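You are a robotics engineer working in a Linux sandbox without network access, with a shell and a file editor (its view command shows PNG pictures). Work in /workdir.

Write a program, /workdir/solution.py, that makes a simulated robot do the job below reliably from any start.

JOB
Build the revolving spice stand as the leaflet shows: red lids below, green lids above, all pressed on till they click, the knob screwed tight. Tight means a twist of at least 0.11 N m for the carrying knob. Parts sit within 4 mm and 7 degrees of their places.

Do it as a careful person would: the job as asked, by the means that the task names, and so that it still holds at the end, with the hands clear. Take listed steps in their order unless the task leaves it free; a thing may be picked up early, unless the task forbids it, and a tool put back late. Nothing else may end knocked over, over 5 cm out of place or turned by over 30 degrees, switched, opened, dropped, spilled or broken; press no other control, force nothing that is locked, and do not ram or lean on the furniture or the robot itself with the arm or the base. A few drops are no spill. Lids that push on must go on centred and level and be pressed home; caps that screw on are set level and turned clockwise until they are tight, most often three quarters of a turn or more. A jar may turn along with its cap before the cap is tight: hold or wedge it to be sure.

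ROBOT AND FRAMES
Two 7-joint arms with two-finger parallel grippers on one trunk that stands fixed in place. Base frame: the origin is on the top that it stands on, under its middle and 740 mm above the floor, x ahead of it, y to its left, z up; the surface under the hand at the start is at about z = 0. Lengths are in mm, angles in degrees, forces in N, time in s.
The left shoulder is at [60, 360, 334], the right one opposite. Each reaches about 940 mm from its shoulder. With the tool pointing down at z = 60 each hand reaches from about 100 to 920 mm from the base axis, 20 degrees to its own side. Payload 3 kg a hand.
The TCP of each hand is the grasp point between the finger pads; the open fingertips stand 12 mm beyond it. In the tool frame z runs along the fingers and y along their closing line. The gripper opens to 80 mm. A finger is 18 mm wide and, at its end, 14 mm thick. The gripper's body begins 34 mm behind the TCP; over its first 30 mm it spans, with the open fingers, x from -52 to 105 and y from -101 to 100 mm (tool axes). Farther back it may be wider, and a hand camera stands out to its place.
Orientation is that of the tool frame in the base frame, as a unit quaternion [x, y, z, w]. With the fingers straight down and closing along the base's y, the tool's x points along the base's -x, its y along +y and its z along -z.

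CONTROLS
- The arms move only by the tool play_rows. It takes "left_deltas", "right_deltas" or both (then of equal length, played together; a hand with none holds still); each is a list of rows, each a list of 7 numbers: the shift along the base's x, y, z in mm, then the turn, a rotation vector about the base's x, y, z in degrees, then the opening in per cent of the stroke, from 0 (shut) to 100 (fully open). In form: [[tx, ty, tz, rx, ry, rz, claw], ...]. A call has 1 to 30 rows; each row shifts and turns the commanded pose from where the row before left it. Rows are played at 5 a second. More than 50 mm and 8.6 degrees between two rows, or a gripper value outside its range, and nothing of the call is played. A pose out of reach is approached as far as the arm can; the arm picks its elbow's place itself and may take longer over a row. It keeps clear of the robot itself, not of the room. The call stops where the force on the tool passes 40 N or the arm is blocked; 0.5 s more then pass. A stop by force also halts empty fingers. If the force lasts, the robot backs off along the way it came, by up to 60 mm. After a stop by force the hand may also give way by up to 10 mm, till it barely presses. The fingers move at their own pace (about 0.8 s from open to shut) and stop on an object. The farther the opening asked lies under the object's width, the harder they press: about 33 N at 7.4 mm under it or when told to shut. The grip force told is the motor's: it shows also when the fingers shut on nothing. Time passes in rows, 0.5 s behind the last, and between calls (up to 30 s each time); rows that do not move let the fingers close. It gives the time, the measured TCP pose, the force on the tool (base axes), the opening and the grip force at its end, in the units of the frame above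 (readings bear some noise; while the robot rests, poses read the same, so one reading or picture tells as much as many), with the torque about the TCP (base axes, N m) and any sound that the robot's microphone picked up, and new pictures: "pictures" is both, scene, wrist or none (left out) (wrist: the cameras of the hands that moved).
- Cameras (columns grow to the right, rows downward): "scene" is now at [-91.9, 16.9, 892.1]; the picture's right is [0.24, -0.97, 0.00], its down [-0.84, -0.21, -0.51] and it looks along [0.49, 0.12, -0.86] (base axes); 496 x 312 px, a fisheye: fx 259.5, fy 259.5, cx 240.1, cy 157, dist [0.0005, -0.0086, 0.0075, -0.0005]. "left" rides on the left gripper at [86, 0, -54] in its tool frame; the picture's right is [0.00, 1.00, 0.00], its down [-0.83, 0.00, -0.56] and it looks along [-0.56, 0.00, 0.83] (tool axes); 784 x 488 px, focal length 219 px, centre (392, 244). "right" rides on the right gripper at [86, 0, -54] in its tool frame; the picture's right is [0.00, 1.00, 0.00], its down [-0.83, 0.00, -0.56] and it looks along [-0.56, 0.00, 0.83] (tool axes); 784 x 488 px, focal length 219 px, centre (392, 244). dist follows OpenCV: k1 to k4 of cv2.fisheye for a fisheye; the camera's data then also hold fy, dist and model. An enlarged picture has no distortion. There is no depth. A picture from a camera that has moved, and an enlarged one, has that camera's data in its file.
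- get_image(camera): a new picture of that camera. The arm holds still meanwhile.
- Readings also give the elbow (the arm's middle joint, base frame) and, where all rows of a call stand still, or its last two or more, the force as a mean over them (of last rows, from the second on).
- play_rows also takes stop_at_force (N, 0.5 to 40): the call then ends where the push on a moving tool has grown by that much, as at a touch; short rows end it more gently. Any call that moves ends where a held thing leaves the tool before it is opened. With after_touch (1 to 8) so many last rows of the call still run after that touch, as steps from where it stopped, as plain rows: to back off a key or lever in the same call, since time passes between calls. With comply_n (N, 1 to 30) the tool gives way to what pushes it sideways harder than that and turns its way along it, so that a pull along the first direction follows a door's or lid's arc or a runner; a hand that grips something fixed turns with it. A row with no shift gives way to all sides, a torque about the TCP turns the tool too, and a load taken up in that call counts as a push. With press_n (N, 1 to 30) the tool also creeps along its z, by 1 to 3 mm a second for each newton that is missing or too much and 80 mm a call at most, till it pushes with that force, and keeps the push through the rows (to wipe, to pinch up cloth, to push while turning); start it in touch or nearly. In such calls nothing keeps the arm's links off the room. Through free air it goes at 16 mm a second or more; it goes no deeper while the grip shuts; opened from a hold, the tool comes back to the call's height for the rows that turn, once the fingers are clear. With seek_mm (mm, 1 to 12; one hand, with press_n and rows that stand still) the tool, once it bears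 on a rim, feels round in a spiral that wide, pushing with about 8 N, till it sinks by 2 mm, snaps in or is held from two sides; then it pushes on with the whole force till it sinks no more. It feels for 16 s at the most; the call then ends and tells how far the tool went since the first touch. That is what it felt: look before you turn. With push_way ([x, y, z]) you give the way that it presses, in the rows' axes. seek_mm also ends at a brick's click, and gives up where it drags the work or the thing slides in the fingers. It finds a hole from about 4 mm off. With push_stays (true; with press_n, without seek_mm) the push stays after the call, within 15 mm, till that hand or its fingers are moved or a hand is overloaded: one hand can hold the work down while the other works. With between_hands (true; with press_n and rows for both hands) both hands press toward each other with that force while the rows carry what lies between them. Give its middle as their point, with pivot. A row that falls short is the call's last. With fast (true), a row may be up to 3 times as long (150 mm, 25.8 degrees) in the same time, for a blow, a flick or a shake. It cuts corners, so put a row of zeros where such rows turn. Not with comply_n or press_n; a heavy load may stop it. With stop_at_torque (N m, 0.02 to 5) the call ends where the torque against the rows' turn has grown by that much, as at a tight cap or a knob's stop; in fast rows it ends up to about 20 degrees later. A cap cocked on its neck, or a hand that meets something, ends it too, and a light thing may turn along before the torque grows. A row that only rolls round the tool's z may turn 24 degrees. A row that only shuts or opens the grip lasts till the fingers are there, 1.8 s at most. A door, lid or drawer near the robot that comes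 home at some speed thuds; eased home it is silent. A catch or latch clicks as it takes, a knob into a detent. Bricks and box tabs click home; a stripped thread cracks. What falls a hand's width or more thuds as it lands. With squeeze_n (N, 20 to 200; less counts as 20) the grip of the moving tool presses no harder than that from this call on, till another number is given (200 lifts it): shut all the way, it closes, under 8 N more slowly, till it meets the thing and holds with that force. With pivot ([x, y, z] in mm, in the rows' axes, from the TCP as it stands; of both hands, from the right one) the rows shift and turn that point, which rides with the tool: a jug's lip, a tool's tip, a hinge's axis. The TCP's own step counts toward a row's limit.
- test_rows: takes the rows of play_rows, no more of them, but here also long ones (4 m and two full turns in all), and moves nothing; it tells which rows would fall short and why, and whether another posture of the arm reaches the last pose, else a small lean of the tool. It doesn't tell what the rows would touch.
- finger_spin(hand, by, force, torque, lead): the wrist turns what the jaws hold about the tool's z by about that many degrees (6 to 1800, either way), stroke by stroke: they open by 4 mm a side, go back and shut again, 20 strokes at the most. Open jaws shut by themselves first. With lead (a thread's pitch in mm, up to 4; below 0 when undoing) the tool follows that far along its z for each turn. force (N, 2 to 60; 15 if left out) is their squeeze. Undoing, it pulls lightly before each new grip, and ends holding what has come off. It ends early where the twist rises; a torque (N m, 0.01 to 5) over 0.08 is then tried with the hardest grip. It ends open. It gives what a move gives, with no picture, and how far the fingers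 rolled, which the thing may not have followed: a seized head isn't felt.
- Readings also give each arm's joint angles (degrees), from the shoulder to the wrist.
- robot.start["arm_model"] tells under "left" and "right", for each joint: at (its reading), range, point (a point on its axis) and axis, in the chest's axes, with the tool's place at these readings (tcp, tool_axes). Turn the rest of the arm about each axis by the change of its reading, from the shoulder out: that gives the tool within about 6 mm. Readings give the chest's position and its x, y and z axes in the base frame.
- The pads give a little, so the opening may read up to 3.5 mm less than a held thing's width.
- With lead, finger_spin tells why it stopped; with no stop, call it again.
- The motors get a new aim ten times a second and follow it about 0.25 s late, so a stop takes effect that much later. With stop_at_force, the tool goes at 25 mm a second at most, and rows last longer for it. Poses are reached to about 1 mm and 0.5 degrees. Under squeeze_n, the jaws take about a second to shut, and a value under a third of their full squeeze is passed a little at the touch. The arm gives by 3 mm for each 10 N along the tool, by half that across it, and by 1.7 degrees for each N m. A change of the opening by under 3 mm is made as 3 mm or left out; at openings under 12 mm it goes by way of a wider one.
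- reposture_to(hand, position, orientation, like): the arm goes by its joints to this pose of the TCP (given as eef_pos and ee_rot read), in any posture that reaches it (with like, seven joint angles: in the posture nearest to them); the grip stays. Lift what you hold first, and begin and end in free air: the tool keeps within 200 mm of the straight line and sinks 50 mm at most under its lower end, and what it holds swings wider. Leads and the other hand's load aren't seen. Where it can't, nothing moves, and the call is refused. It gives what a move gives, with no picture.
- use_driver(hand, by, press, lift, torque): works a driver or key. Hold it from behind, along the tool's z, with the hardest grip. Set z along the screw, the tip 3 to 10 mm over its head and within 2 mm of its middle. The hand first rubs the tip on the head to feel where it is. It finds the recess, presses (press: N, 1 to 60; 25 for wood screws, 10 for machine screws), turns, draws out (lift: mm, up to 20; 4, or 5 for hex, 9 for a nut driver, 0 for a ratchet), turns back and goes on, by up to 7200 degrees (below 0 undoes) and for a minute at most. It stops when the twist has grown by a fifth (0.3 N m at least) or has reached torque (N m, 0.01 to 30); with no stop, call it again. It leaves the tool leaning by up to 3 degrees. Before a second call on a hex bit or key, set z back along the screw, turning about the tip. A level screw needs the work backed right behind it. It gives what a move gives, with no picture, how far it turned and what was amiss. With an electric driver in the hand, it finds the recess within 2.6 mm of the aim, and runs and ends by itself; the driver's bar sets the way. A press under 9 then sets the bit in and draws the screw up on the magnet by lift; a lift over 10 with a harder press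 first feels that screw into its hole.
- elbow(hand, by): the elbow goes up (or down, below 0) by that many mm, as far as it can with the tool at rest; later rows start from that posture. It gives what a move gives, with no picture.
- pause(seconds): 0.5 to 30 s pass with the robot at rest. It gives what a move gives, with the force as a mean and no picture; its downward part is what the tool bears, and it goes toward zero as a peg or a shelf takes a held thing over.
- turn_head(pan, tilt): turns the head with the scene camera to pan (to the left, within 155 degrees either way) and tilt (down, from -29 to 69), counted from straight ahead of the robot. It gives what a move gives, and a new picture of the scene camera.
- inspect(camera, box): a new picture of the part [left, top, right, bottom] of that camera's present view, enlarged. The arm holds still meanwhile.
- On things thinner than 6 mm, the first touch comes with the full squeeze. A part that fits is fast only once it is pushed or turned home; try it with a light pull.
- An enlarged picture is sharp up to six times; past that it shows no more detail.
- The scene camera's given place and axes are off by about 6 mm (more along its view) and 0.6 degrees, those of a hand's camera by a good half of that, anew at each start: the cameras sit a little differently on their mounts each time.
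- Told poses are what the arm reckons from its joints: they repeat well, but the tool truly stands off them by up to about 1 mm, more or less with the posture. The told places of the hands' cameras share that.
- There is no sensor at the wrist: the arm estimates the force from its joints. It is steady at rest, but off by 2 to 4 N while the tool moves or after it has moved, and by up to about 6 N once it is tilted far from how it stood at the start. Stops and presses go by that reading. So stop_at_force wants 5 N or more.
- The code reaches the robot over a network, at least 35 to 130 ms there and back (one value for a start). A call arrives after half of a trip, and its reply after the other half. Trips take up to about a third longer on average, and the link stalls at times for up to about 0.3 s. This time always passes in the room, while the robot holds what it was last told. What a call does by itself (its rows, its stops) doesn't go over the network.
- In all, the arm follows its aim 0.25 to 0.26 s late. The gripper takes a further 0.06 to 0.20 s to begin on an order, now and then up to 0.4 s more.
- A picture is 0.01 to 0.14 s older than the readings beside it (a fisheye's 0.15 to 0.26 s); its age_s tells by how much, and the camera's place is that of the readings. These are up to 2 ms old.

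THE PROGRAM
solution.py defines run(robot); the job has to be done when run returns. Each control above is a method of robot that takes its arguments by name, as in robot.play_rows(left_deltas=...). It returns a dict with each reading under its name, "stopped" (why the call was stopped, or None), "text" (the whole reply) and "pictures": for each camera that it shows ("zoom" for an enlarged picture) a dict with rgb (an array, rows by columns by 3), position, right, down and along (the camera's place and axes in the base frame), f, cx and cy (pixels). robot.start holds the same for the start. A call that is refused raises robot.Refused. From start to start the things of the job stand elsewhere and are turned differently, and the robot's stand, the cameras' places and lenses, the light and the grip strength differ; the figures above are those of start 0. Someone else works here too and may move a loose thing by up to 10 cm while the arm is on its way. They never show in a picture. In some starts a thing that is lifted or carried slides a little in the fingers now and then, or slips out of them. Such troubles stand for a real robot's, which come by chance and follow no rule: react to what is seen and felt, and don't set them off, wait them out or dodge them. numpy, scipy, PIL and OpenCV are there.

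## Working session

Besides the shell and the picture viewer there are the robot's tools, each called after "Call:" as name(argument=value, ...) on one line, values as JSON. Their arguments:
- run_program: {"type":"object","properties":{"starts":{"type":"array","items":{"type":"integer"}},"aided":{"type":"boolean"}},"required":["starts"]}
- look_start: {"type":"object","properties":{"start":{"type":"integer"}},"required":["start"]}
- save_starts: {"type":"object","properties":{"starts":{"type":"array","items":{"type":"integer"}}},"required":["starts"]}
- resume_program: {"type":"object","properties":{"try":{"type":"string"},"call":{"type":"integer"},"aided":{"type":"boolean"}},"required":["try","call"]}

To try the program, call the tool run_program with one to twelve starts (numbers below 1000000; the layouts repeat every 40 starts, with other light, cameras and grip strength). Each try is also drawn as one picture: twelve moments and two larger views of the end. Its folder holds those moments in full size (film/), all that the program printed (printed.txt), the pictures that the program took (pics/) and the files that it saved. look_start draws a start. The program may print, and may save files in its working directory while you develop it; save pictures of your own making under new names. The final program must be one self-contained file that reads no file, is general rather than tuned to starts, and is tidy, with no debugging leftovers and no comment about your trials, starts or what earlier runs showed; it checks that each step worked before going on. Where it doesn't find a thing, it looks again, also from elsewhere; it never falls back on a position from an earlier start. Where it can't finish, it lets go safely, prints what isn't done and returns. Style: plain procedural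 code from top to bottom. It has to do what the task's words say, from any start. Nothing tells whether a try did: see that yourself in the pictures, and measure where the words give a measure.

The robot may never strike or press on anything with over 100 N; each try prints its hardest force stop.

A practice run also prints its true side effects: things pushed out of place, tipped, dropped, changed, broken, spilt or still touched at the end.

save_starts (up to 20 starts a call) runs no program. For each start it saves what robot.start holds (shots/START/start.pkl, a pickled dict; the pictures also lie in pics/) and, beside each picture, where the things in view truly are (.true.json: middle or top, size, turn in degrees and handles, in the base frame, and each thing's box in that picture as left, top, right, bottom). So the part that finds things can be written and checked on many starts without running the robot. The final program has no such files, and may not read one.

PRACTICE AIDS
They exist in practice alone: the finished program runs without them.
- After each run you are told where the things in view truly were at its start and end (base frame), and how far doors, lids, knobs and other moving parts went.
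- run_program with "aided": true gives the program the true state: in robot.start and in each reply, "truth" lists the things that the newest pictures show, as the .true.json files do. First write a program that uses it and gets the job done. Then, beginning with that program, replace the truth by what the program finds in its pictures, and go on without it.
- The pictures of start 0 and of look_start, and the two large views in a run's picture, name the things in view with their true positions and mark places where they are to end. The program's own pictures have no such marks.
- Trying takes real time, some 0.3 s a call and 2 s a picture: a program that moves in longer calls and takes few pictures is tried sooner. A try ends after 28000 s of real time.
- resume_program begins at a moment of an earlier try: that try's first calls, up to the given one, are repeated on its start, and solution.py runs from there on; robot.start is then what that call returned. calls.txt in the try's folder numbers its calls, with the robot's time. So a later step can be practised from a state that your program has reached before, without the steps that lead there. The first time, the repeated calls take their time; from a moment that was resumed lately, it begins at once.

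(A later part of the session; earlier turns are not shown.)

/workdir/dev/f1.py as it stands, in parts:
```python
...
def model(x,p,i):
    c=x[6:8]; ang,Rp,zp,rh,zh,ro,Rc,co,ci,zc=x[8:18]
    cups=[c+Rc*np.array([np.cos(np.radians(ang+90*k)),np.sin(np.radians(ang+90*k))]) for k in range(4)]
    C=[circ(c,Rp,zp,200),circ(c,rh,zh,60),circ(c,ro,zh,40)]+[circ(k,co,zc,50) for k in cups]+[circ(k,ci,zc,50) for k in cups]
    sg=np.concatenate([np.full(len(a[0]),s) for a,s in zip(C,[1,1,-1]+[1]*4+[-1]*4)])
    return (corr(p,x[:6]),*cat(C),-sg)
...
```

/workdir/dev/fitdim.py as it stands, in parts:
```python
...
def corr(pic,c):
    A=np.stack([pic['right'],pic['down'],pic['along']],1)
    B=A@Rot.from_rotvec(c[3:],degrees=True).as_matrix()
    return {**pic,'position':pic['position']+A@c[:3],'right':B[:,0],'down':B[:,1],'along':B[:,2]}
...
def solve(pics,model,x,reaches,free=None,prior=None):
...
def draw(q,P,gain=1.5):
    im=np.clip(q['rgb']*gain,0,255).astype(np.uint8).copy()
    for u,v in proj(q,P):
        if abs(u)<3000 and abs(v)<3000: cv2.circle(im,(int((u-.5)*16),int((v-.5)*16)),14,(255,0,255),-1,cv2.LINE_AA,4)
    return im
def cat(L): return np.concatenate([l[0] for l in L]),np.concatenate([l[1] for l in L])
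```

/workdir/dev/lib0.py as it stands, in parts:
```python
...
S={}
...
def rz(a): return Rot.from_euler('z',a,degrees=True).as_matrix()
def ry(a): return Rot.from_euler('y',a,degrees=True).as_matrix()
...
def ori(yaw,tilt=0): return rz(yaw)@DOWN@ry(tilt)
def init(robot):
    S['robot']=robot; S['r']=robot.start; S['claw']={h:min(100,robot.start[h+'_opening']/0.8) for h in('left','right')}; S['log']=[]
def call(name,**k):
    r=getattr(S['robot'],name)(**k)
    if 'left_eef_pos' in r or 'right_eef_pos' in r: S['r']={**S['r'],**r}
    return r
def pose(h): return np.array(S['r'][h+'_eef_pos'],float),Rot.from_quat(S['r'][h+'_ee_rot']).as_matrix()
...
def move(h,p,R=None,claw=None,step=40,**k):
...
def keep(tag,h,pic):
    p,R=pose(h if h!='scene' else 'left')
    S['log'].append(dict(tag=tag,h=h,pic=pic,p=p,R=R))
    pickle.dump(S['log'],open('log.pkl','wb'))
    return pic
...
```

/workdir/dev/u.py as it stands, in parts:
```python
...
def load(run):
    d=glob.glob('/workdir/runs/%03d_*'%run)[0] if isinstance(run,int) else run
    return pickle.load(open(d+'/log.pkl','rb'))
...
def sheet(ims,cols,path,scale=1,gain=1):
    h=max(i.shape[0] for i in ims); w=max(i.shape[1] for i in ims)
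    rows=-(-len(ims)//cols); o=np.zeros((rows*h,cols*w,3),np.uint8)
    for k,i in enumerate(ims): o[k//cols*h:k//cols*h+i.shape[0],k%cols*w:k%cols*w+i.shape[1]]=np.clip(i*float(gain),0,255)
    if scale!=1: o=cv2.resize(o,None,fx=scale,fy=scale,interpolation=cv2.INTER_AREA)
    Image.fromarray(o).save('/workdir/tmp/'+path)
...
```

View /workdir/tmp/b.png

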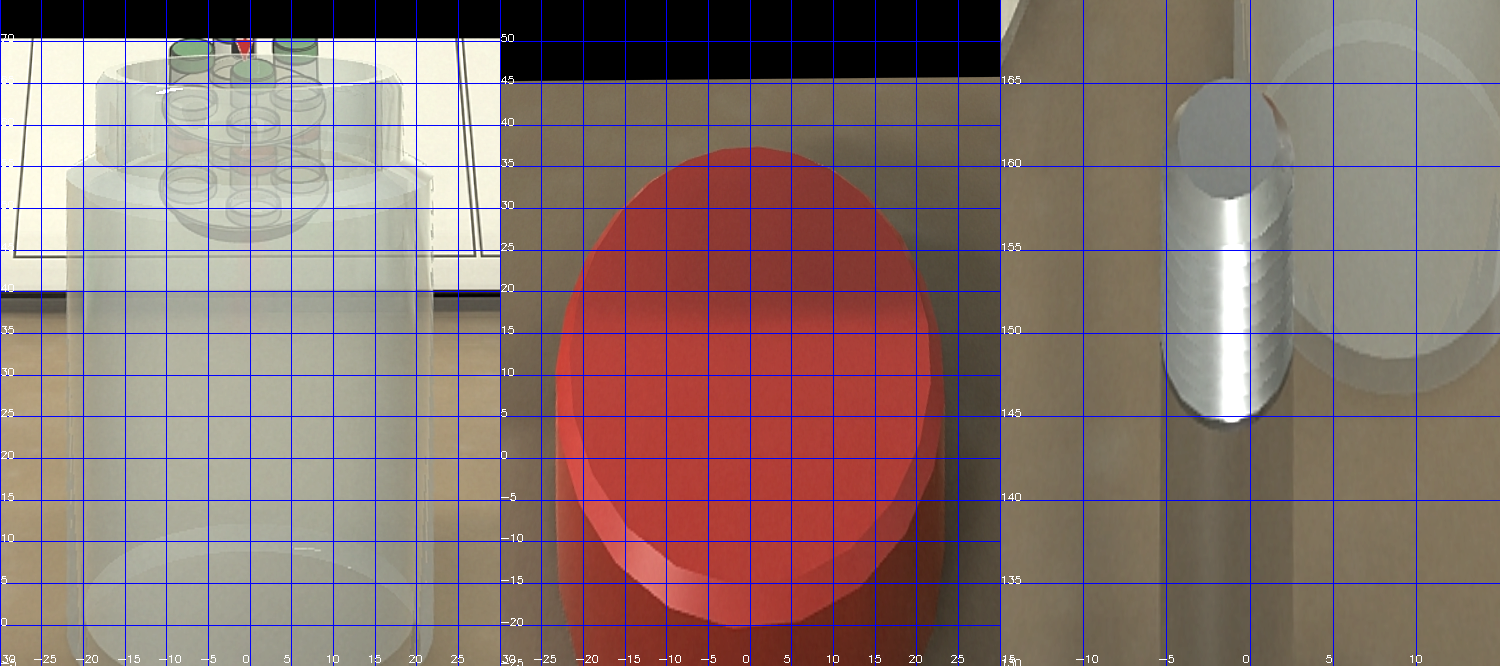

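```bash
cd /workdir; cat > dev/kin.py <<'E'
SIDE={'left':1,'right':-1}
LIMITS=np.array([[-164,164],[-99,99],[-164,164],[6,174],[-164,164],[-33,179],[-209,119]],float)
def unit(v): return v/np.maximum(np.linalg.norm(v,axis=-1,keepdims=True),1e-9)
def dot(a,b): return (a*b).sum(-1,keepdims=True)
def angle_about(a,b,axis): return np.degrees(np.arctan2(dot(np.cross(a,b),axis),dot(a,b)))[...,0]
def fk(h,q):
    s=-SIDE[h]; R=np.eye(3); p=np.array([60,360*SIDE[h],333.])
    R=rz(s*q[0])@ry(q[1])@rz(s*q[2]); p=p+R@[82.5,0,316]; e=p
    R=R@ry(q[3]); p=p+R@[-82.5,0,384]
    R=R@rz(s*q[4])@ry(q[5]); p=p+R@[-88,0,210.4]
    return p,R@rz(s*q[6]),e
def postures(h,p,R,q7):
    """All joint sets with wrist angles q7."""
    s=-SIDE[h]; sh=np.array([60,360*SIDE[h],333.]); a=R[:,2]
    t=np.radians(s*np.asarray(q7,float))[:,None]
    x6=np.cos(t)*R[:,0]-np.sin(t)*R[:,1]; y6=np.cross(a,x6)
    w=p-210.4*a+88*x6; d=w-sh; D=np.linalg.norm(d,axis=1,keepdims=True)
    l1,l2=np.hypot(316,82.5),np.hypot(384,82.5); b1,b2=np.arctan2(82.5,316),np.arctan2(82.5,384)
    with np.errstate(invalid='ignore'):
        q4=np.pi-np.arccos((l1*l1+l2*l2-D*D)/(2*l1*l2))+b1+b2
        along=384+316*np.cos(q4)+82.5*np.sin(q4)
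        A,B=dot(d,a),-dot(d,x6); half=np.arccos(along/np.hypot(A,B))
    out=[]
    for sg in(1,-1):
        q6=np.arctan2(B,A)+sg*half
        f=np.cos(q6)*a-np.sin(q6)*x6
        n=unit(d-along*f)*np.sign(-82.5+82.5*np.cos(q4)-316*np.sin(q4))
        y4=np.cross(f,n)
        up=np.cos(q4)*f-np.sin(q4)*n
        for flip in(1,-1):
            q1=np.arctan2(flip*up[:,1],flip*up[:,0]); q2=flip*np.arccos(np.clip(up[:,2],-1,1))
            y2=np.stack([-np.sin(q1),np.cos(q1),0*q1],1)
            out.append(np.stack([s*np.degrees(q1),np.degrees(q2),s*angle_about(y2,y4,up),np.degrees(q4[:,0]),s*angle_about(y4,y6,f),(np.degrees(q6[:,0])+90)%360-90,np.asarray(q7,float)],1))
    q=np.concatenate(out); return q[~np.isnan(q).any(1)]
E
cat dev/lib0.py dev/kin.py > tmp/k.py; cat >> tmp/k.py <<'E'
import pickle
np.set_printoptions(linewidth=200,suppress=True,precision=1)
for s in (0,3):
    d=pickle.load(open('shots/%d/start.pkl'%s,'rb'))
    for h in SIDE:
        q=d['arm_model'][h]['at']; p,R,e=fk(h,q); print(p-d[h+'_eef_pos'],np.degrees(Rot.from_matrix(R.T@Rot.from_quat(d[h+'_ee_rot']).as_matrix()).as_rotvec()),e-d[h+'_elbow'])
print(q);print(postures(h,p,R,[q[6]]))
p,R,e=fk('left',[-45.6, -48.5, 90.1, 128.8, 55.2, 65.2, 13.7]);print(p,postures('left',p,R,[13.7]))
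# reach near the shoulder
for r in (160,200,240,280,310):
  for z in (12,60,110,200,280):
    p=np.array([60+r,360,z]); best=[]
    for tilt in (0,15,30):
        Q=postures('left',p,ori(180,-tilt),np.arange(-180,180,3.)); 
        m=np.minimum(Q-LIMITS[:,0],LIMITS[:,1]-Q)[:,:6].min(1); Q=Q[m>3]
        if len(Q)==0: best.append('-'); continue
        E=np.array([fk('left',q)[2] for q in Q]); c=abs(E[:,1]-360)+abs(Q[:,2])*.1+abs(Q[:,4]); k=c.argmin(); best.append(str(Q[k,:6].round().astype(int))+' e'+str(E[k].round().astype(int)))
    print(r,z,*best,sep=' | ')
E
python3 tmp/k.py
```

```text
[ 0.  -0.2 -4.5] [ 0.  -0.  -0.1] [-0.3 -0.4 -1. ]
[-0.2 -0.1 -4.4] [ 0. -0. -0.] [-0.3  0.1 -1.4]
[-0.1 -0.  -4.3] [-0.  0.  0.] [-0.3 -0.  -0.7]
[-0.  -0.  -4.6] [0. 0. 0.] [-0.2  0.7 -1.5]
[26.78, 9.75, 2.14, 119.06, -0.46, 51.17, 29.13]
[[  28.5  142.2  179.7  119.1 -179.5  156.8   29.1]
 [-151.5 -142.2   -0.3  119.1 -179.5  156.8   29.1]
 [  26.8    9.7    2.1  119.1   -0.5   51.2   29.1]
 [-153.2   -9.7 -177.9  119.1   -0.5   51.2   29.1]]
[382.6 -38.3 214.9] [[ 100.3  140.4 -136.2  128.8  124.8  147.1   13.7]
 [ -79.7 -140.4   43.8  128.8  124.8  147.1   13.7]
 [ 134.4   48.5  -89.9  128.8   55.2   65.2   13.7]
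 [ -45.6  -48.5   90.1  128.8   55.2   65.2   13.7]]
160 | 12 | [ -14   18    3  165 -161    3] e[230 397 609] | [-16  28  26 156 144 -16] e[275 384 578] | [ 71  23 -51 171  49  36] e[177 219 603]
160 | 60 | [  35    6  -53  171 -143   -7] e[164 367 643] | [  26   19  -32  157 -159  -23] e[230 326 610] | [113  63 -79 171  71  81] e[ 21  62 461]
160 | 110 | [ -52  -11   42  169 -159  -20] e[105 328 655] | - | [-120   90   86  171  -70  108] e[-28 675 330]
160 | 200 | - | - | [-52 -70  62 171  40  97] e[-57  91 475]
160 | 280 | - | [-44 -84  39 171  30 103] e[-126  110  432] | [  0 -51   0 166   0  95] e[-133  360  596]
200 | 12 | [  6  20   2 158 161  -2] e[243 338 603] | [-11  30  16 147 160 -20] e[286 382 568] | [  0  13   0 168   0  29] e[210 360 623]
200 | 60 | [  47   12  -65  168 -122  -13] e[182 339 635] | [-23  22  29 150 160 -27] e[245 397 599] | [  0   0   0 170   0  40] e[140 360 650]
200 | 110 | [ 82  -8 -74 162 160 -22] e[136 391 649] | - | [-31 -16  35 171  12  53] e[ 65 307 655]
200 | 200 | - | - | [  0 -32   0 168   0  74] e[-37 360 645]
200 | 280 | - | [  0 -56   0 169   0  82] e[-157  360  577] | [  0 -41   0 161   0  90] e[-85 360 626]
240 | 12 | [-35  26  48 171  65 -21] e[248 416 594] | [  0  12   0 171   0  12] e[205 360 625] | [  0  15   0 161   0  34] e[223 360 616]
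240 | 60 | [  30   15  -41  156 -141  -16] e[209 336 623] | [103  19 -88 171  45  32] e[116 239 631] | [  0   4   0 163   0  43] e[164 360 643]
240 | 110 | [  61    8  -68  154 -161  -24] e[164 329 641] | [ 58 -40 -75 171 -52  54] e[ 29 560 590] | [  0  -7   0 164   0  53] e[102 360 657]
240 | 200 | - | [-10 -37  12 171   7  61] e[-62 322 633] | [  0 -23   0 161   0  72] e[ 10 360 656]
240 | 280 | [-35 -71  35 171  34  78] e[-137  161  501] | [  0 -46   0 164   0  77] e[-109  360  613] | [  0 -32   0 155   0  87] e[-39 360 644]
280 | 12 | [ -7  17  15 171  32  -8] e[229 358 612] | [  0  14   0 164   0  17] e[217 360 620] | [  0  18   0 154   0  38] e[236 360 608]
280 | 60 | [ 89  11 -71 171  61  12] e[140 277 639] | [  0   2   0 167   0  26] e[153 360 646] | [  0   8   0 156   0  46] e[187 360 634]
280 | 110 | [-42  12  48 147 159 -26] e[190 395 631] | [  0 -10   0 168   0  38] e[ 85 360 659] | [  0  -2   0 157   0  55] e[134 360 651]
280 | 200 | [-48 -60  59 171  55  65] e[-58 125 527] | [  0 -27   0 165   0  58] e[-12 360 652] | [  0 -16   0 154   0  71] e[ 53 360 660]
280 | 280 | [  0 -49   0 168   0  61] e[-124  360  603] | [  0 -36   0 158   0  73] e[-61 360 636] | [  0 -24   0 149   0  86] e[  6 360 655]
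310 | 12 | [  0  17   0 168   0  -5] e[230 360 612] | [  0  16   0 159   0  20] e[226 360 614] | [  0  20   0 149   0  41] e[247 360 601]
310 | 60 | [  0   3   0 171   0   6] e[160 360 644] | [  0   5   0 162   0  28] e[170 360 640] | [  0  11   0 151   0  48] e[203 360 627]
310 | 110 | [-40 -14  50 171  31  21] e[ 81 295 652] | [  0  -6   0 162   0  38] e[111 360 656] | [  0   3   0 151   0  56] e[156 360 645]
310 | 200 | [  0 -31   0 170   0  41] e[-32 360 646] | [  0 -21   0 160   0  57] e[ 22 360 657] | [  0 -11   0 149   0  72] e[ 83 360 659]
310 | 280 | [  0 -41   0 164   0  58] e[-87 360 625] | [  0 -30   0 153   0  72] e[-27 360 648] | [  0 -19   0 144   0  85] e[ 37 360 659]
```

```bash
cd /workdir; sed -i 's/333\./334./g; s/210\.4/207/g' dev/kin.py; cat > dev/e3.py <<'E'
np.set_printoptions(linewidth=200,suppress=True,precision=2)
def plain(h,p,R):
    Q=postures(h,np.asarray(p,float),R,np.arange(-205,116,1.)); m=np.minimum(Q-LIMITS[:,0],LIMITS[:,1]-Q).min(1); Q=Q[m>3]
    return Q[(abs(Q[:,2])+abs(Q[:,4])).argmin()]
def rep(h,p,R):
    q=plain(h,p,R); t=S['r']['t']; w=time.time()
    r=call('reposture_to',hand=h,position=[float(v) for v in p],orientation=Rot.from_matrix(R).as_quat().tolist(),like=q.tolist())
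    p1,R1=pose(h); print('rep',np.round(p),'err',p1-p,round(np.degrees(Rot.from_matrix(R1@R.T).magnitude()),2),'dq',np.array(r[h+'_joint angles'])-q,'dt',round(r['t']-t,1),round(time.time()-w,1),r['stopped'])
    return r
def run(robot):
    init(robot)
    rep('right',[450,-450,300],ori(0))
    r=rep('left',[466,173,250],ori(-150)); print([l for l in r['text'].split('\n') if not l.startswith(('left_','right_','chest','head'))])
    rep('left',[466,173,250],ori(60))
    rep('left',[466,173,200],ori(60))
    h='left'; p=np.array([466,173,120.]); R=ori(60)
    move(h,p,R)
    for i in range(2):
        call('play_rows',left_deltas=[[0,0,0,0,0,0,100]]*2); print('zero',pose(h)[0]-p)
    for i in range(3): move(h,p,R)
    for d in ([.5,0,0],[.5,0,0],[0,.3,0],[0,.3,0],[-1,-1,0],[0,0,-1]):
        a=pose(h)[0]; call('play_rows',left_deltas=[d+[0,0,0,100]]); print(d,pose(h)[0]-a)
    for s in (40,10,3):
        move(h,p+[0,0,40],R); move(h,p,R,step=s)
    rep('left',[466,173,280],ori(0))
    rep('left',[260,380,280],ori(0,30))
    rep('left',[260,380,280],ori(0,-30))
E
cat dev/lib0.py dev/kin.py dev/e3.py > solution.py; python3 - <<'E'
exec(open('/workdir/solution.py').read())
print(ori(0,30)[:,2])
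E
sed -i '/ori(0,-30))$/d' dev/e3.py;  cat dev/lib0.py dev/kin.py dev/e3.py > solution.py
```

```text
[-0.5   0.   -0.87]
```

Call:
run_program(starts=[1], aided=true)

```text
start 1: the program ran to its end; ended at 37 s after 24 calls; force stops 0; side effects: none; picture: runs/006_start1/film.png
truly, at the start (base frame, mm): spice stand foot middle [383.0, -38.0, 81.0], turned -88.0 degrees; jar carousel middle [466.0, 173.0, 15.0], turned -163.0 degrees; spice jar middle [455.0, 478.0, 34.0], turned -141.0 degrees; spice jar middle [487.0, 375.0, 34.0], turned 30.0 degrees; spice jar middle [219.0, 269.0, 34.0], turned -89.0 degrees; spice jar middle [190.0, 342.0, 34.0], turned -80.0 degrees; jar carousel middle [490.0, -215.0, 15.0], turned -90.0 degrees; spice jar middle [380.0, -352.0, 34.0], turned 7.0 degrees; spice jar middle [356.0, -163.0, 34.0], turned 64.0 degrees; spice jar middle [595.0, -357.0, 34.0], turned 48.0 degrees; spacer tube middle [502.0, -22.0, 35.0], turned -154.0 degrees; jar lid middle [323.0, -254.0, 9.0], turned -174.0 degrees; jar lid middle [607.0, -59.0, 9.0], turned -162.0 degrees; jar lid middle [354.0, 371.0, 9.0], turned 11.0 degrees; jar lid middle [286.0, 134.0, 9.0], turned -146.0 degrees; jar lid middle [305.0, -437.0, 9.0], turned -73.0 degrees
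truly, at the end (base frame, mm): spice stand foot middle [383.0, -38.0, 81.0], turned -88.0 degrees; jar carousel middle [466.0, 173.0, 15.0], turned -163.0 degrees; spice jar middle [455.0, 478.0, 34.0], turned -141.0 degrees; spice jar middle [487.0, 375.0, 34.0], turned 30.0 degrees; spice jar middle [219.0, 269.0, 34.0], turned -89.0 degrees; spice jar middle [190.0, 342.0, 34.0], turned -80.0 degrees; jar carousel middle [490.0, -215.0, 15.0], turned -90.0 degrees; spice jar middle [380.0, -352.0, 34.0], turned 7.0 degrees; spice jar middle [356.0, -163.0, 34.0], turned 64.0 degrees; spice jar middle [595.0, -357.0, 34.0], turned 48.0 degrees; spacer tube middle [502.0, -22.0, 35.0], turned -154.0 degrees; jar lid middle [323.0, -254.0, 9.0], turned -174.0 degrees; jar lid middle [607.0, -59.0, 9.0], turned -162.0 degrees; jar lid middle [354.0, 371.0, 9.0], turned 11.0 degrees; jar lid middle [286.0, 134.0, 9.0], turned -146.0 degrees; jar lid middle [305.0, -437.0, 9.0], turned -73.0 degrees
rep [ 450 -450  300] err [ 0.1 -0.4 -0.2] 0.11 dq [ 1.51 -0.   -1.51 -0.01 -0.71 -0.09  0.5 ] dt 2.2 1.1 None
rep [466 173 250] err [-0.1  0.   0.3] 0.33 dq [ 0.65  0.06 -0.68 -0.07  0.06  0.11 -0.2 ] dt 4.6 2.2 None
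['t: 6.8']
rep [466 173 250] err [ 0.2  0.5 -0.2] 0.19 dq [-3.15  0.06  3.22  0.03  0.56 -0.09 -0.3 ] dt 5.8 3.0 None
rep [466 173 200] err [ 0.  -0.2  0.2] 0.19 dq [-4.69  0.01  4.79 -0.06  0.37  0.05 -0.1 ] dt 1.0 0.7 None
move left [466. 173. 120.] err [ 0.2  0.6 -0.3] 0.32 F [-0.3, -0.2, 0.1] J [22.1, 6.8, 2.4, 147.8, 0.0, 25.3, 84.5] 
zero [ 0.1  0.6 -0.3]
zero [ 0.2  0.6 -0.2]
move left [466. 173. 120.] err [-0.1 -0.5 -0.2] 0.28 F [-0.2, 0.0, 0.1] J [22.5, 6.9, 2.2, 147.6, -1.0, 25.7, 85.7] 
move left [466. 173. 120.] err [ 0.2 -0.1  0. ] 0.36 F [-0.4, -0.4, -0.3] J [22.2, 6.8, 2.4, 147.8, -0.3, 25.4, 84.5] 
move left [466. 173. 120.] err [ 0.   0.  -0.3] 0.28 F [-0.4, -0.3, -0.5] J [22.2, 6.8, 2.4, 147.8, -0.3, 25.4, 84.6] 
[0.5, 0, 0] [0.1 0.  0.1]
[0.5, 0, 0] [ 0.9 -0.1  1. ]
[0, 0.3, 0] [ 0.   1.1 -0.2]
[0, 0.3, 0] [0.  0.  0.1]
[-1, -1, 0] [-1.1 -0.7  0.1]
[0, 0, -1] [ 0.1 -0.2 -1.1]
move left [466. 173. 160.] err [-0.2  0.1 -0.1] 0.41 F [-0.3, -0.5, -0.5] J [22.4, 0.6, 2.4, 147.5, -0.7, 32.0, 85.6] 
move left [466. 173. 120.] err [-0.5 -0.2 -0.7] 0.2 F [-0.6, -0.1, -0.5] J [22.1, 6.8, 2.5, 147.9, -0.4, 25.2, 85.2] 
move left [466. 173. 160.] err [ 0.2 -0.1  0.2] 0.28 F [-0.4, -0.2, -0.4] J [22.0, 0.5, 2.7, 147.5, 0.2, 31.9, 84.2] 
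move left [466. 173. 120.] err [ 0.6 -0.1  0.5] 0.28 F [0.1, 0.7, -0.1] J [22.0, 6.8, 2.7, 147.6, -0.4, 25.6, 85.2] 
move left [466. 173. 160.] err [ 0.  -0.3  0. ] 0.44 F [-0.3, -0.5, -1.5] J [22.0, 0.6, 2.8, 147.4, -0.7, 32.1, 85.1] 
move left [466. 173. 120.] err [ 0.  -0.3 -0.9] 0.44 F [-0.1, 0.1, -1.0] J [22.0, 6.9, 2.7, 148.0, -0.8, 24.8, 85.5] 
rep [466 173 280] err [-0.3  0.1 -0.1] 0.36 dq [ 1.07 -0.13 -1.02  0.09 -0.15 -0.06 -0.2 ] dt 2.2 1.1 None
rep [260 380 280] err [-0.6 -0.2 -0.1] 0.26 dq [ 0.11 -0.22 -0.15  0.18 -0.02 -0.11  0.2 ] dt 1.8 1.0 None
```

```bash
cd /workdir; head -12 runs/006*/printed.txt
```

```text
rep [ 450 -450  300] err [ 0.1 -0.4 -0.2] 0.11 dq [ 1.51 -0.   -1.51 -0.01 -0.71 -0.09  0.5 ] dt 2.2 1.1 None
rep [466 173 250] err [-0.1  0.   0.3] 0.33 dq [ 0.65  0.06 -0.68 -0.07  0.06  0.11 -0.2 ] dt 4.6 2.2 None
['t: 6.8']
rep [466 173 250] err [ 0.2  0.5 -0.2] 0.19 dq [-3.15  0.06  3.22  0.03  0.56 -0.09 -0.3 ] dt 5.8 3.0 None
rep [466 173 200] err [ 0.  -0.2  0.2] 0.19 dq [-4.69  0.01  4.79 -0.06  0.37  0.05 -0.1 ] dt 1.0 0.7 None
move left [466. 173. 120.] err [ 0.2  0.6 -0.3] 0.32 F [-0.3, -0.2, 0.1] J [22.1, 6.8, 2.4, 147.8, 0.0, 25.3, 84.5] 
zero [ 0.1  0.6 -0.3]
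zero [ 0.2  0.6 -0.2]
move left [466. 173. 120.] err [-0.1 -0.5 -0.2] 0.28 F [-0.2, 0.0, 0.1] J [22.5, 6.9, 2.2, 147.6, -1.0, 25.7, 85.7] 
move left [466. 173. 120.] err [ 0.2 -0.1  0. ] 0.36 F [-0.4, -0.4, -0.3] J [22.2, 6.8, 2.4, 147.8, -0.3, 25.4, 84.5] 
move left [466. 173. 120.] err [ 0.   0.  -0.3] 0.28 F [-0.4, -0.3, -0.5] J [22.2, 6.8, 2.4, 147.8, -0.3, 25.4, 84.6] 
[0.5, 0, 0] [0.1 0.  0.1]
```

```bash
cd /workdir; cat > dev/f2.py <<'E'
from fitdim import *
import fitdim
np.set_printoptions(linewidth=200,suppress=True)
def unit(v): return v/np.maximum(np.linalg.norm(v,axis=-1,keepdims=True),1e-9)
def sil(profile,c,R,eye,creases=False,frozen=None):
    pr=np.array(profile,float); e=(eye-c)@R; rho=np.hypot(e[0],e[1]); t0=np.arctan2(e[1],e[0])
    d=unit(np.diff(pr,axis=0)); n=np.stack([d[:,1],-d[:,0]],1)
    with np.errstate(all='ignore'):
        lim=np.arccos(np.clip((pr[:-1,0]*n[:,0]-n[:,1]*(e[2]-pr[:-1,1]))/(np.maximum(n[:,0],1e-9)*rho),-1,1))
    P=[];T=[]
    for j in range(len(d)):
        if d[j,1]>.9:
            for s in(1,-1):
                a=t0+s*lim[j]; u=np.array([np.cos(a),np.sin(a),0])
                for f in np.linspace(.05,.95,20):
                    r,z=pr[j]+(pr[j+1]-pr[j])*f; P.append(r*u+[0,0,z]); T.append([0,0,s])
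        if j and (frozen is None or j in frozen):
            lo,hi=sorted((lim[j-1],lim[j]))
            if creases and j in creases: lo=0
            for s in(1,-1):
                for a in t0+s*np.linspace(lo,hi,15):
                    P.append([pr[j,0]*np.cos(a),pr[j,0]*np.sin(a),pr[j,1]]); T.append([-np.sin(a),np.cos(a),0])
    return c+np.array(P,float)@R.T,np.array(T,float)@R.T
L=load(5); x0=np.load('/workdir/tmp/cal5.npy'); cal=np.array([2.58,-3.04+.13,5.83-.2,-.18,.04,.16])
ims=[]
def go(idx,model,x,stages):
    pics=[corr(L[i]['pic'],cal) for i in idx]
    for reaches,free in stages:
        import io,contextlib
        with contextlib.redirect_stdout(io.StringIO()) as f: x=solve(pics,model,x,reaches,free=free)
    print(f.getvalue().split('\n')[-2])
    ims.append(draw(*model(x,pics[-1],0)[:2])); return x
I=np.eye(3)
if __name__=='__main__':
    go([12,13],lambda x,p,i:(p,*sil([(0,0),(x[3],0),(x[3],x[4]),(x[5],x[6]),(0,x[6])],x[:3],I,p['position'],creases=[2,3]),None),[354,371,0,23.2,16.5,21.7,18],[([20,10,6],[0,1]),([6,4,3],[0,1,2,3,4,5,6])])
    go([14,15,16],lambda x,p,i:(p,*sil([(0,0),(x[3],0),(x[3],x[4]),(x[5],x[6]),(x[5],x[7]),(x[8],x[9]),(0,x[9])],x[:3],I,p['position'],creases=[2,4,5],frozen=[1,2,4,5]),None),[487,375,0,22,54,18.4,56.5,67,17.4,68],[([20,10,6],[0,1]),([6,4,3],[0,1,2,3,4,5,7,8,9])])
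    def foot(x,p,i):
        a=sil([(0,0),(x[3],0),(x[3],x[4]),(x[5],x[6]),(0,x[6])],x[:3],I,p['position'])
        b=sil([(0,x[6]),(x[7],x[6]),(x[7],x[8]),(0,x[8])],x[:3],I,p['position'],creases=[2])
        return (p,*cat([a,b]),None)
    go([6],foot,[383,-38,0,68,10,66.5,11.5,20,15],[([15,10,6],[0,1]),([6,4,3],[0,1,3,6,7,8])])
E
cd dev; python3 - <<'E'
exec(open('f2.py').read())
im=[np.clip(L[i]['pic']['rgb']*2.2,0,255) for i in (18,)]
sheet(ims+im,2,'a.png',scale=.85)
E
```

```text
Traceback (most recent call last):
  File "<stdin>", line 1, in <module>
  File "<string>", line 35, in <module>
  File "<string>", line 30, in go
  File "/workdir/dev/fitdim.py", line 38, in solve
    r=least_squares(res,x[free],loss='cauchy',f_scale=max(.5,reach/5),x_scale=1); x[free]=r.x
  File "/workdir/dev/fitdim.py", line 35, in res
    q,P,T,_=model(z,p,i); out.append(((proj(q,P)-e)*n).sum(1)[ok])
                                       ~~~~~~~~~^~
ValueError: operands could not be broadcast together with shapes (170,2) (130,2) 
```

View /workdir/tmp/a.png

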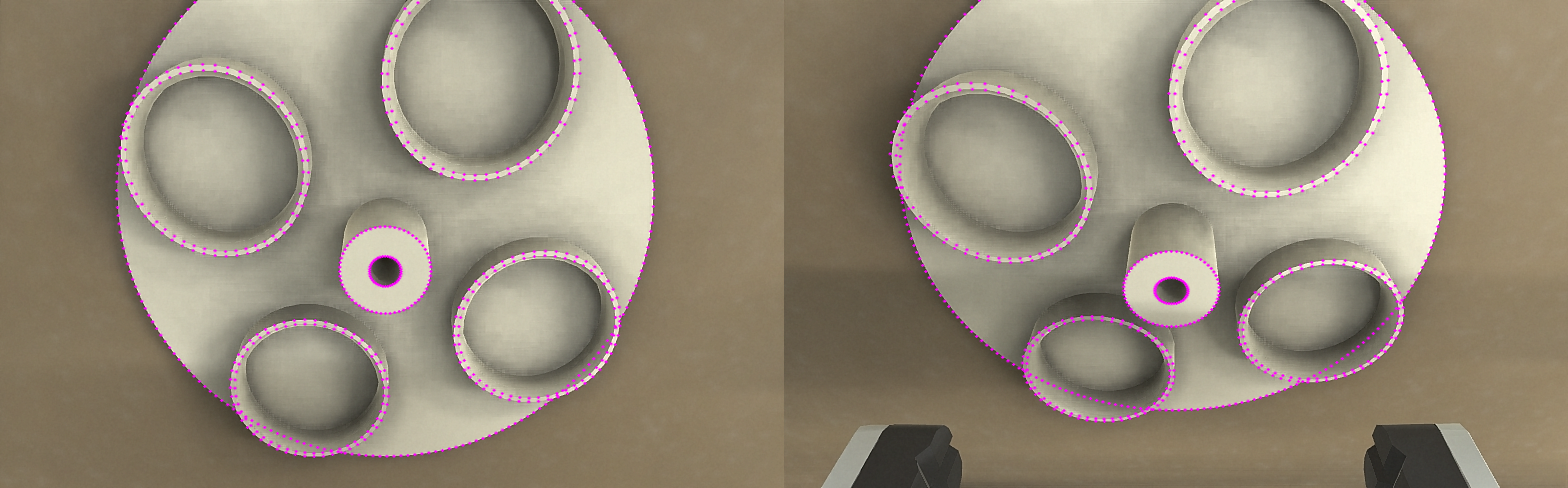

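```bash
cd /workdir/dev; sed -i 's/def sil(profile,c,R,eye,creases=False,frozen=None)/def sil(profile,c,R,eye,creases=False,frozen=None,lines=(1,))/; s/if d\[j,1\]>.9:/if j in lines:/; s/frozen=\[1,2,4,5\])/frozen=[1,2,4,5],lines=(1,3))/' f2.py; cat >> f2.py <<'E'
    def knob(x,p,i):
        R=Rot.from_euler('z',x[2],degrees=True).as_matrix()@Rot.from_euler('y',90-x[3],degrees=True).as_matrix()
        return (p,*sil([(0,0),(x[5],0),(x[5],x[6]),(x[7],x[6]+1.5),(x[7],x[8]),(x[9],x[10]),(0,x[10])],np.array([x[0],x[1],x[4]]),R,p['position'],frozen=[1,3,4,5],lines=(1,3)),None)
    p=corr(L[17]['pic'],cal); a=hit(p,784-(1091-784)+0,488-(1195-976),13); 
    p=corr(L[18]['pic'],cal); m=(p['rgb'][...,0]<45)&(p['rgb'][...,2].astype(int)+6>p['rgb'][...,0]); v,u=np.nonzero(m); P=hit(p,u,v,12)[:,:2]; c=P.mean(0); w,V=np.linalg.eigh(np.cov(P.T)); d=V[:,1]*np.sign(V[0,1]); print(c,d)
    go([17,19,18],knob,[*(c-d*45),np.degrees(np.arctan2(d[1],d[0])),2,11,11,58,14,80,11,84],[([30,20,10,6],[0,1,2,10,8,6]),([10,6,4,3],[0,1,2,3,4,5,6,7,8,9,10])])
    sheet(ims,2,'a.png',scale=.85)
E
python3 f2.py
```

```text
3 [355.15 370.98  -0.22  22.78  16.48  21.28  18.01] med 0.44
3 [488.08 375.55   1.81  22.01  52.84  18.13  56.5   65.46  17.51  66.03] med 0.44
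3 [384.67 -38.31   0.    67.53  10.    66.5    8.73  19.89  20.88] med 0.14
[ 482.84297742 -391.07526084] [0.68415557 0.7293361 ]
3 [ 451.94 -419.8    47.03    1.83   11.02   11.59   56.59   13.85   80.92   10.76   81.24] med 0.23
```

View /workdir/tmp/a.png

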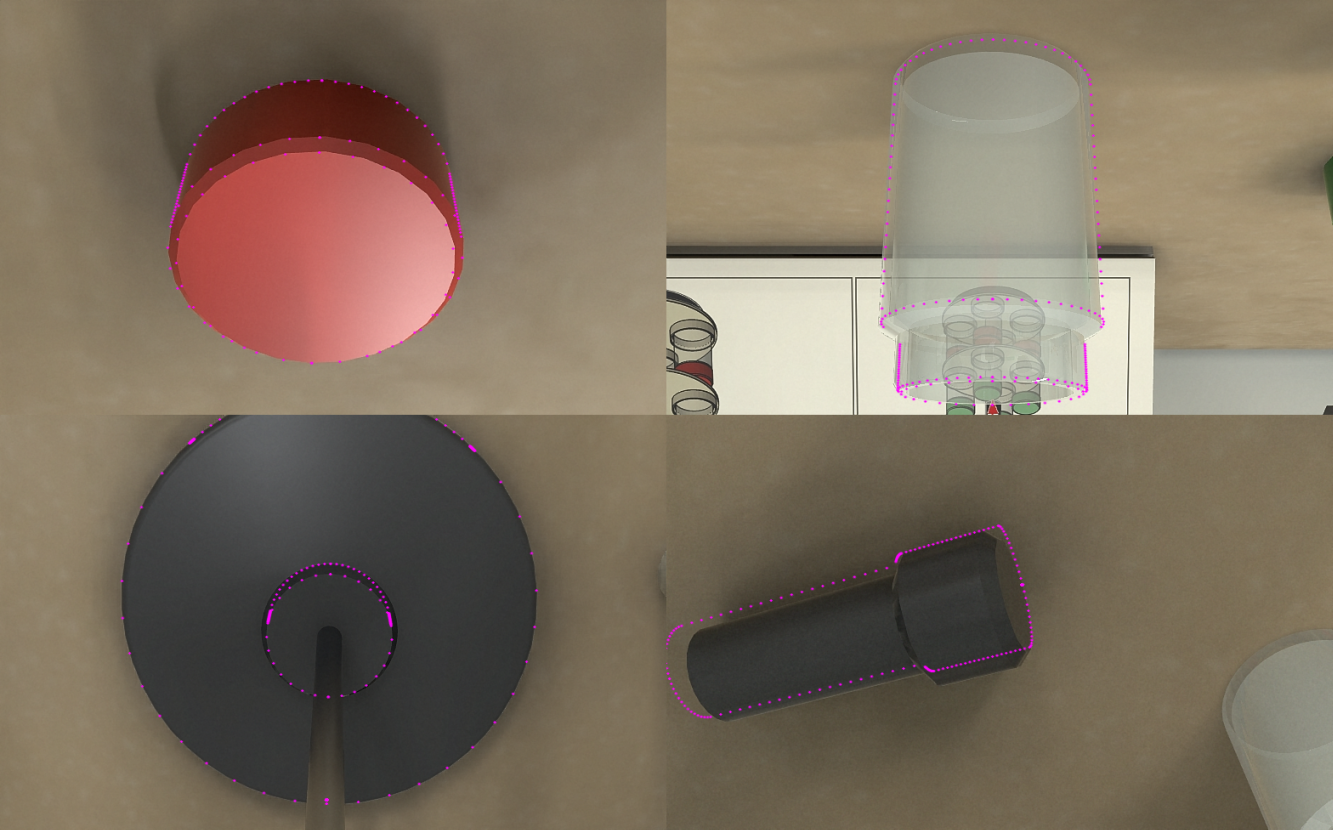

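```bash
cd /workdir; mkdir -p src; cat > src/00_head.py <<'E'
"""Builds the revolving spice stand in the order of its leaflet.

Units are mm, degrees and N. A part is a dict with its kind, the middle of its
underside p and its rotation R (z along its axis), both in the base frame.
"""
import cv2
import numpy as np
from scipy import ndimage
from scipy.spatial.transform import Rotation

SIDE = {'left': 1, 'right': -1}
OTHER = {'left': 'right', 'right': 'left'}
UP = np.array([0.0, 0.0, 1.0])
STROKE = 80.0
JOINT_RANGE = np.array([[-164, 164], [-99, 99], [-164, 164], [6, 174],
                        [-164, 164], [-33, 179], [-209, 119]], float)
PARKED = np.array([0, -25, 0, 85, 0, 90, -45], float)

state = {}


class Failed(Exception):
    """A step that could not be done."""


E
cat > src/10_geometry.py <<'E'
# ---------------------------------------------------------------- geometry

def unit(v):
    return v / np.maximum(np.linalg.norm(v, axis=-1, keepdims=True), 1e-9)


def about(axis, angle):
    """Rotation by an angle about x (0), y (1) or z (2)."""
    c, s = np.cos(np.radians(angle)), np.sin(np.radians(angle))
    i, j = (axis + 1) % 3, (axis + 2) % 3
    R = np.eye(3)
    R[i, i], R[i, j], R[j, i], R[j, j] = c, -s, s, c
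    return R


def turn_of(R):
    return Rotation.from_matrix(R).as_rotvec(degrees=True)


def turned(vector):
    return Rotation.from_rotvec(vector, degrees=True).as_matrix()


def level(angle):
    """Level unit vector(s) at these angles from the x axis."""
    a = np.radians(angle)
    return np.stack([np.cos(a), np.sin(a), 0 * a], -1)


def bearing(v):
    return np.degrees(np.arctan2(v[..., 1], v[..., 0]))


def lean(axis):
    """Angle of a unit vector from straight up."""
    return np.degrees(np.arccos(np.clip(axis[2], -1, 1)))


def apart(a, b):
    return float(np.linalg.norm((a - b)[:2]))


def pointing(yaw, tilt=0.0):
    """Tool rotation, fingers down. The camera looks toward yaw; a tilt raises it."""
    return about(2, yaw) @ about(1, 180 + tilt)


# -------------------------------------------------------------- kinematics

def shoulder(hand):
    return np.array([60.0, 360.0 * SIDE[hand], 334.0])


def forward(hand, q):
    """Tool position and rotation, elbow and wrist at these joint readings."""
    s = -SIDE[hand]
    R = about(2, s * q[0]) @ about(1, q[1]) @ about(2, s * q[2])
    elbow = shoulder(hand) + R @ [82.5, 0, 316]
    R = R @ about(1, q[3])
    wrist = elbow + R @ [-82.5, 0, 384]
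    R = R @ about(2, s * q[4]) @ about(1, q[5])
    return wrist + R @ [-88, 0, 207], R @ about(2, s * q[6]), elbow, wrist


def posture(hand, p, R):
    """Joints that reach a pose with the elbow upright and room to spare, or None."""
    s = -SIDE[hand]
    q7 = np.arange(-195.0, 106.0)
    x6 = level(-s * q7) @ R.T
    y6 = np.cross(R[:, 2], x6)
    span = p - 207 * R[:, 2] + 88 * x6 - shoulder(hand)
    length = np.linalg.norm(span, axis=1)
    upper, fore = np.hypot(316, 82.5), np.hypot(384, 82.5)
    at_elbow = np.clip((upper ** 2 + fore ** 2 - length ** 2) / (2 * upper * fore), -1, 1)
    at_shoulder = np.clip((upper ** 2 + length ** 2 - fore ** 2) / (2 * upper * length), -1, 1)
    q1 = bearing(span)
    q2 = np.arccos(span[:, 2] / length) - np.arccos(at_shoulder) - np.arctan2(82.5, 316)
    q4 = np.pi - np.arccos(at_elbow) + np.arctan2(82.5, 316) + np.arctan2(82.5, 384)
    forearm = level(q1) * np.sin(q2 + q4)[:, None] + UP * np.cos(q2 + q4)[:, None]
    y4 = level(q1 + 90)
    q5 = np.arctan2((np.cross(y4, y6) * forearm).sum(1), (y4 * y6).sum(1))
    q6 = np.arctan2(-(forearm * x6).sum(1), forearm @ R[:, 2])
    q = np.stack([s * q1, *np.degrees([q2, 0 * q2, q4, s * q5, q6]), q7], 1)
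    good = ((q > JOINT_RANGE[:, 0] + 3) & (q < JOINT_RANGE[:, 1] - 3)).all(1)
    good &= (length < upper + fore - 15) & (abs(q[:, 0]) < 125) & (abs(q[:, 4]) < 110)
    miss = np.where(good, abs((forearm * y6).sum(1)), 1)
    return q[miss.argmin()] if miss.min() < 0.012 else None


E
cat > dev/e4.py <<'E'
np.set_printoptions(linewidth=200,suppress=True,precision=2)
def joints(h): return np.array(S['r'][h+'_joint angles'])
def jmove(h,qs,end=None,**k):
    p,R=pose(h); rows=[]; q0=joints(h)
    for q in qs:
        n=1
        while True:
            P=[forward(h,q0+(q-q0)*i/n)[:2] for i in range(n+1)]
            if all(np.linalg.norm(a[0]-b[0])<46 and np.linalg.norm(turn_of(b[1]@a[1].T))<7.6 for a,b in zip(P,P[1:])): break
            n+=1
        if end is not None and q is qs[-1]: P[-1]=end
        for p1,R1 in P[1:]:
            rows.append([*map(float,p1-p),*map(float,turn_of(R1@R.T)),100]); p,R=p1,R1
        q0=q
    for i in range(0,len(rows),30): r=call('play_rows',**{h+'_deltas':rows[i:i+30]},**(k if i+30>=len(rows) else {}))
    print(h,len(rows),'err',pose(h)[0]-p,np.linalg.norm(turn_of(pose(h)[1]@R.T)).round(2),'dq',(joints(h)-q).round(),r['stopped'] or '')
    return r
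def run(robot):
    init(robot)
    for h in SIDE:
        p,R=pose(h); move(h,[p[0]-40,p[1],360],R)
    jmove('right',[PARKED])
    for h in SIDE:
        s=SIDE[h]
        for p,yaw in (([400,450*s,350],0),([430,150*s,350],0),([270,40*s,350],20*s)):
            R=pointing(yaw,30); q=posture(h,np.array(p,float),R)
            r=jmove(h,[q],(np.array(p,float),R),pictures='wrist'); keep('survey',h,r['pictures'][h])
        jmove(h,[PARKED])
    r=call('turn_head',pan=0,tilt=62); keep('scene','scene',r['pictures']['scene'])
    if abs(robot.start['left_eef_pos'][0]-628.4)<1:
        for i in range(8):
            call('play_rows',left_deltas=[[20*(-1)**i,30*(-1)**i,-30*(-1)**i,0,0,5*(-1)**i,100]]); print(pose('left')[0])
E
cat dev/lib0.py src/00_head.py src/10_geometry.py dev/e4.py > solution.py
```

```text
(no output)
```

Call:
run_program(starts=[0,2], aided=true)

```text
start 0: the program ran to its end; ended at 36 s after 20 calls; force stops 0; side effects: none; picture: runs/007_start0/film.png
truly, at the start (base frame, mm): spice stand foot middle [355.0, 66.0, 81.0], turned -66.0 degrees; jar carousel middle [489.0, 263.0, 15.0], turned -88.0 degrees; spice jar middle [515.0, 131.0, 34.0], turned 132.0 degrees; spice jar middle [495.0, 471.0, 34.0], turned -15.0 degrees; spice jar middle [347.0, 480.0, 34.0], turned -37.0 degrees; spice jar middle [542.0, 401.0, 34.0], turned -83.0 degrees; jar carousel middle [642.0, -35.0, 15.0], turned -114.0 degrees; spice jar middle [383.0, -358.0, 34.0], turned 92.0 degrees; spice jar middle [408.0, -486.0, 34.0], turned 41.0 degrees; spice jar middle [453.0, -314.0, 34.0], turned -92.0 degrees; spice jar middle [232.0, -266.0, 34.0], turned -19.0 degrees; spacer tube middle [390.0, 408.0, 35.0], turned 180.0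 degrees; jar lid middle [308.0, -102.0, 9.0], turned -1.0 degrees; jar lid middle [211.0, -16.0, 9.0], turned -125.0 degrees; jar lid middle [237.0, 455.0, 9.0], turned -36.0 degrees; jar lid middle [477.0, -88.0, 9.0], turned -137.0 degrees
truly, at the end (base frame, mm): spice stand foot middle [355.0, 66.0, 81.0], turned -66.0 degrees; jar carousel middle [489.0, 263.0, 15.0], turned -88.0 degrees; spice jar middle [515.0, 131.0, 34.0], turned 132.0 degrees; spice jar middle [495.0, 471.0, 34.0], turned -15.0 degrees; spice jar middle [347.0, 480.0, 34.0], turned -37.0 degrees; spice jar middle [542.0, 401.0, 34.0], turned -83.0 degrees; jar carousel middle [642.0, -35.0, 15.0], turned -114.0 degrees; spice jar middle [383.0, -358.0, 34.0], turned 92.0 degrees; spice jar middle [408.0, -486.0, 34.0], turned 41.0 degrees; spice jar middle [453.0, -314.0, 34.0], turned -92.0 degrees; spice jar middle [232.0, -266.0, 34.0], turned -19.0 degrees; spacer tube middle [390.0, 408.0, 35.0], turned 180.0 degrees; jar lid middle [308.0, -102.0, 9.0], turned -1.0 degrees; jar lid middle [211.0, -16.0, 9.0], turned -125.0 degrees; jar lid middle [237.0, 455.0, 9.0], turned -36.0 degrees; jar lid middle [477.0, -88.0, 9.0], turned -137.0 degrees
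move left [588.4 226.2 360. ] err [-0.7 -0.1 -0.8] 0.16 F [1.0, 0.4, -2.0] J [9.3, -1.7, 4.9, 116.5, 0.1, 65.2, 14.2] 
move right [ 526.1 -250.6  360. ] err [-0.7 -0.6  0.2] 0.11 F [0.7, -0.9, 0.1] J [6.6, -13.3, 6.2, 129.1, 1.5, 64.1, 12.0] 
right 10 err [ 1.06  0.3  -0.14] 0.16 dq [ 9.  0. -5. -0. -4.  0.  3.] 
left 7 err [ 0.9 -0.6  0. ] 0.33 dq [ 9. -0. -8. -0. -1.  0.  1.] 
left 8 err [ 0.3  0.8 -0.2] 0.4 dq [-11.  -0.  10.  -0.   1.   0.  -1.] 
left 5 err [-0.8 -0.3 -0.4] 0.19 dq [-22.  -1.  20.  -1.   6.   4.  -6.] 
left 15 err [-0.34  1.1   0.66] 0.38 dq [14. -0. -8. -1. -6.  1.  4.] 
right 11 err [ 0.3 -0.4 -0.3] 0.27 dq [ 8.  0. -8. -0. -1.  0.  1.] 
right 8 err [-0.6 -0.6  1.4] 0.19 dq [-11.  -0.  11.  -0.   1.   0.  -1.] 
right 5 err [-0.1 -0.4 -0.7] 0.37 dq [-23.  -2.  21.  -1.   7.   4.  -7.] 
right 15 err [0.66 1.3  0.56] 0.31 dq [13.  0. -7. -1. -6.  1.  4.] 
[492.3 390.1 753.9]
[472.3 359.3 783.6]
[492.2 390.5 753.7]
[472.7 359.8 783.3]
[491.8 390.2 754. ]
[472.9 360.1 783.4]
[492.  390.7 753.6]
[471.8 359.7 783.9]

start 2: the program ran to its end; ended at 27 s after 12 calls; force stops 0; side effects: none; picture: runs/007_start2/film.png
truly, at the start (base frame, mm): spice stand foot middle [359.0, 66.0, 81.0], turned -9.0 degrees; jar carousel middle [483.0, 268.0, 15.0], turned -89.0 degrees; spice jar middle [222.0, 469.0, 34.0], turned -95.0 degrees; spice jar middle [348.0, 210.0, 34.0], turned 175.0 degrees; spice jar middle [306.0, 346.0, 34.0], turned 166.0 degrees; spice jar middle [497.0, 461.0, 34.0], turned -19.0 degrees; jar carousel middle [659.0, -108.0, 15.0], turned -109.0 degrees; spice jar middle [493.0, -170.0, 34.0], turned -64.0 degrees; spice jar middle [333.0, -414.0, 34.0], turned 71.0 degrees; spice jar middle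 [516.0, -342.0, 34.0], turned 128.0 degrees; spice jar middle [450.0, -436.0, 34.0], turned 79.0 degrees; spacer tube middle [553.0, 401.0, 35.0], turned -120.0 degrees; jar lid middle [544.0, 42.0, 9.0], turned -7.0 degrees; jar lid middle [100.0, 37.0, 9.0], turned 68.0 degrees; jar lid middle [126.0, 199.0, 9.0], turned -4.0 degrees; jar lid middle [292.0, -188.0, 9.0], turned -68.0 degrees
truly, at the end (base frame, mm): spice stand foot middle [359.0, 66.0, 81.0], turned -9.0 degrees; jar carousel middle [483.0, 268.0, 15.0], turned -89.0 degrees; spice jar middle [222.0, 469.0, 34.0], turned -95.0 degrees; spice jar middle [348.0, 210.0, 34.0], turned 175.0 degrees; spice jar middle [306.0, 346.0, 34.0], turned 166.0 degrees; spice jar middle [497.0, 461.0, 34.0], turned -19.0 degrees; jar carousel middle [659.0, -108.0, 15.0], turned -109.0 degrees; spice jar middle [493.0, -170.0, 34.0], turned -64.0 degrees; spice jar middle [333.0, -414.0, 34.0], turned 71.0 degrees; spice jar middle [516.0, -342.0, 34.0], turned 128.0 degrees; spice jar middle [450.0, -436.0, 34.0], turned 79.0 degrees; spacer tube middle [553.0, 401.0, 35.0], turned -120.0 degrees; jar lid middle [544.0, 42.0, 9.0], turned -7.0 degrees; jar lid middle [100.0, 37.0, 9.0], turned 68.0 degrees; jar lid middle [126.0, 199.0, 9.0], turned -4.0 degrees; jar lid middle [292.0, -188.0, 9.0], turned -68.0 degrees
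move left [498.6 203.4 360. ] err [-0.6 -0.3 -0.4] 0.23 F [-0.4, -1.5, 0.8] J [14.1, -15.5, 5.2, 131.4, 1.5, 63.9, 18.5] 
move right [ 427.1 -257.6  360. ] err [-0.7 -0.5  0.5] 0.23 F [2.4, -0.6, -0.7] J [6.6, -31.4, 7.9, 145.0, 4.5, 66.1, 11.6] 
right 11 err [ 0.56  0.7  -0.64] 0.12 dq [11. -0. -6.  0. -5.  0.  3.] 
left 7 err [-0.5  0.3  0.2] 0.15 dq [ 12.  -0. -11.   0.  -2.   0.   2.] 
left 8 err [0.3 0.4 0.3] 0.43 dq [-8.  0.  8. -0.  0.  0. -1.] 
left 5 err [ 1.  -1.2  0. ] 0.16 dq [-20.  -1.  18.  -1.   6.   3.  -6.] 
left 15 err [-0.04  0.9   0.76] 0.36 dq [16. -0. -9. -0. -7.  1.  5.] 
right 11 err [-0.4  0.3  0.5] 0.23 dq [10. -0. -9. -0. -1.  0.  2.] 
right 8 err [0.7 0.5 0.1] 0.23 dq [-10.   0.  10.  -0.   0.   0.  -1.] 
right 5 err [-0.7 -0.6 -0.5] 0.24 dq [-22.  -1.  19.  -1.   6.   4.  -6.] 
right 15 err [ 0.16 -0.5   0.16] 0.39 dq [14. -0. -8. -0. -6.  1.  4.]
```

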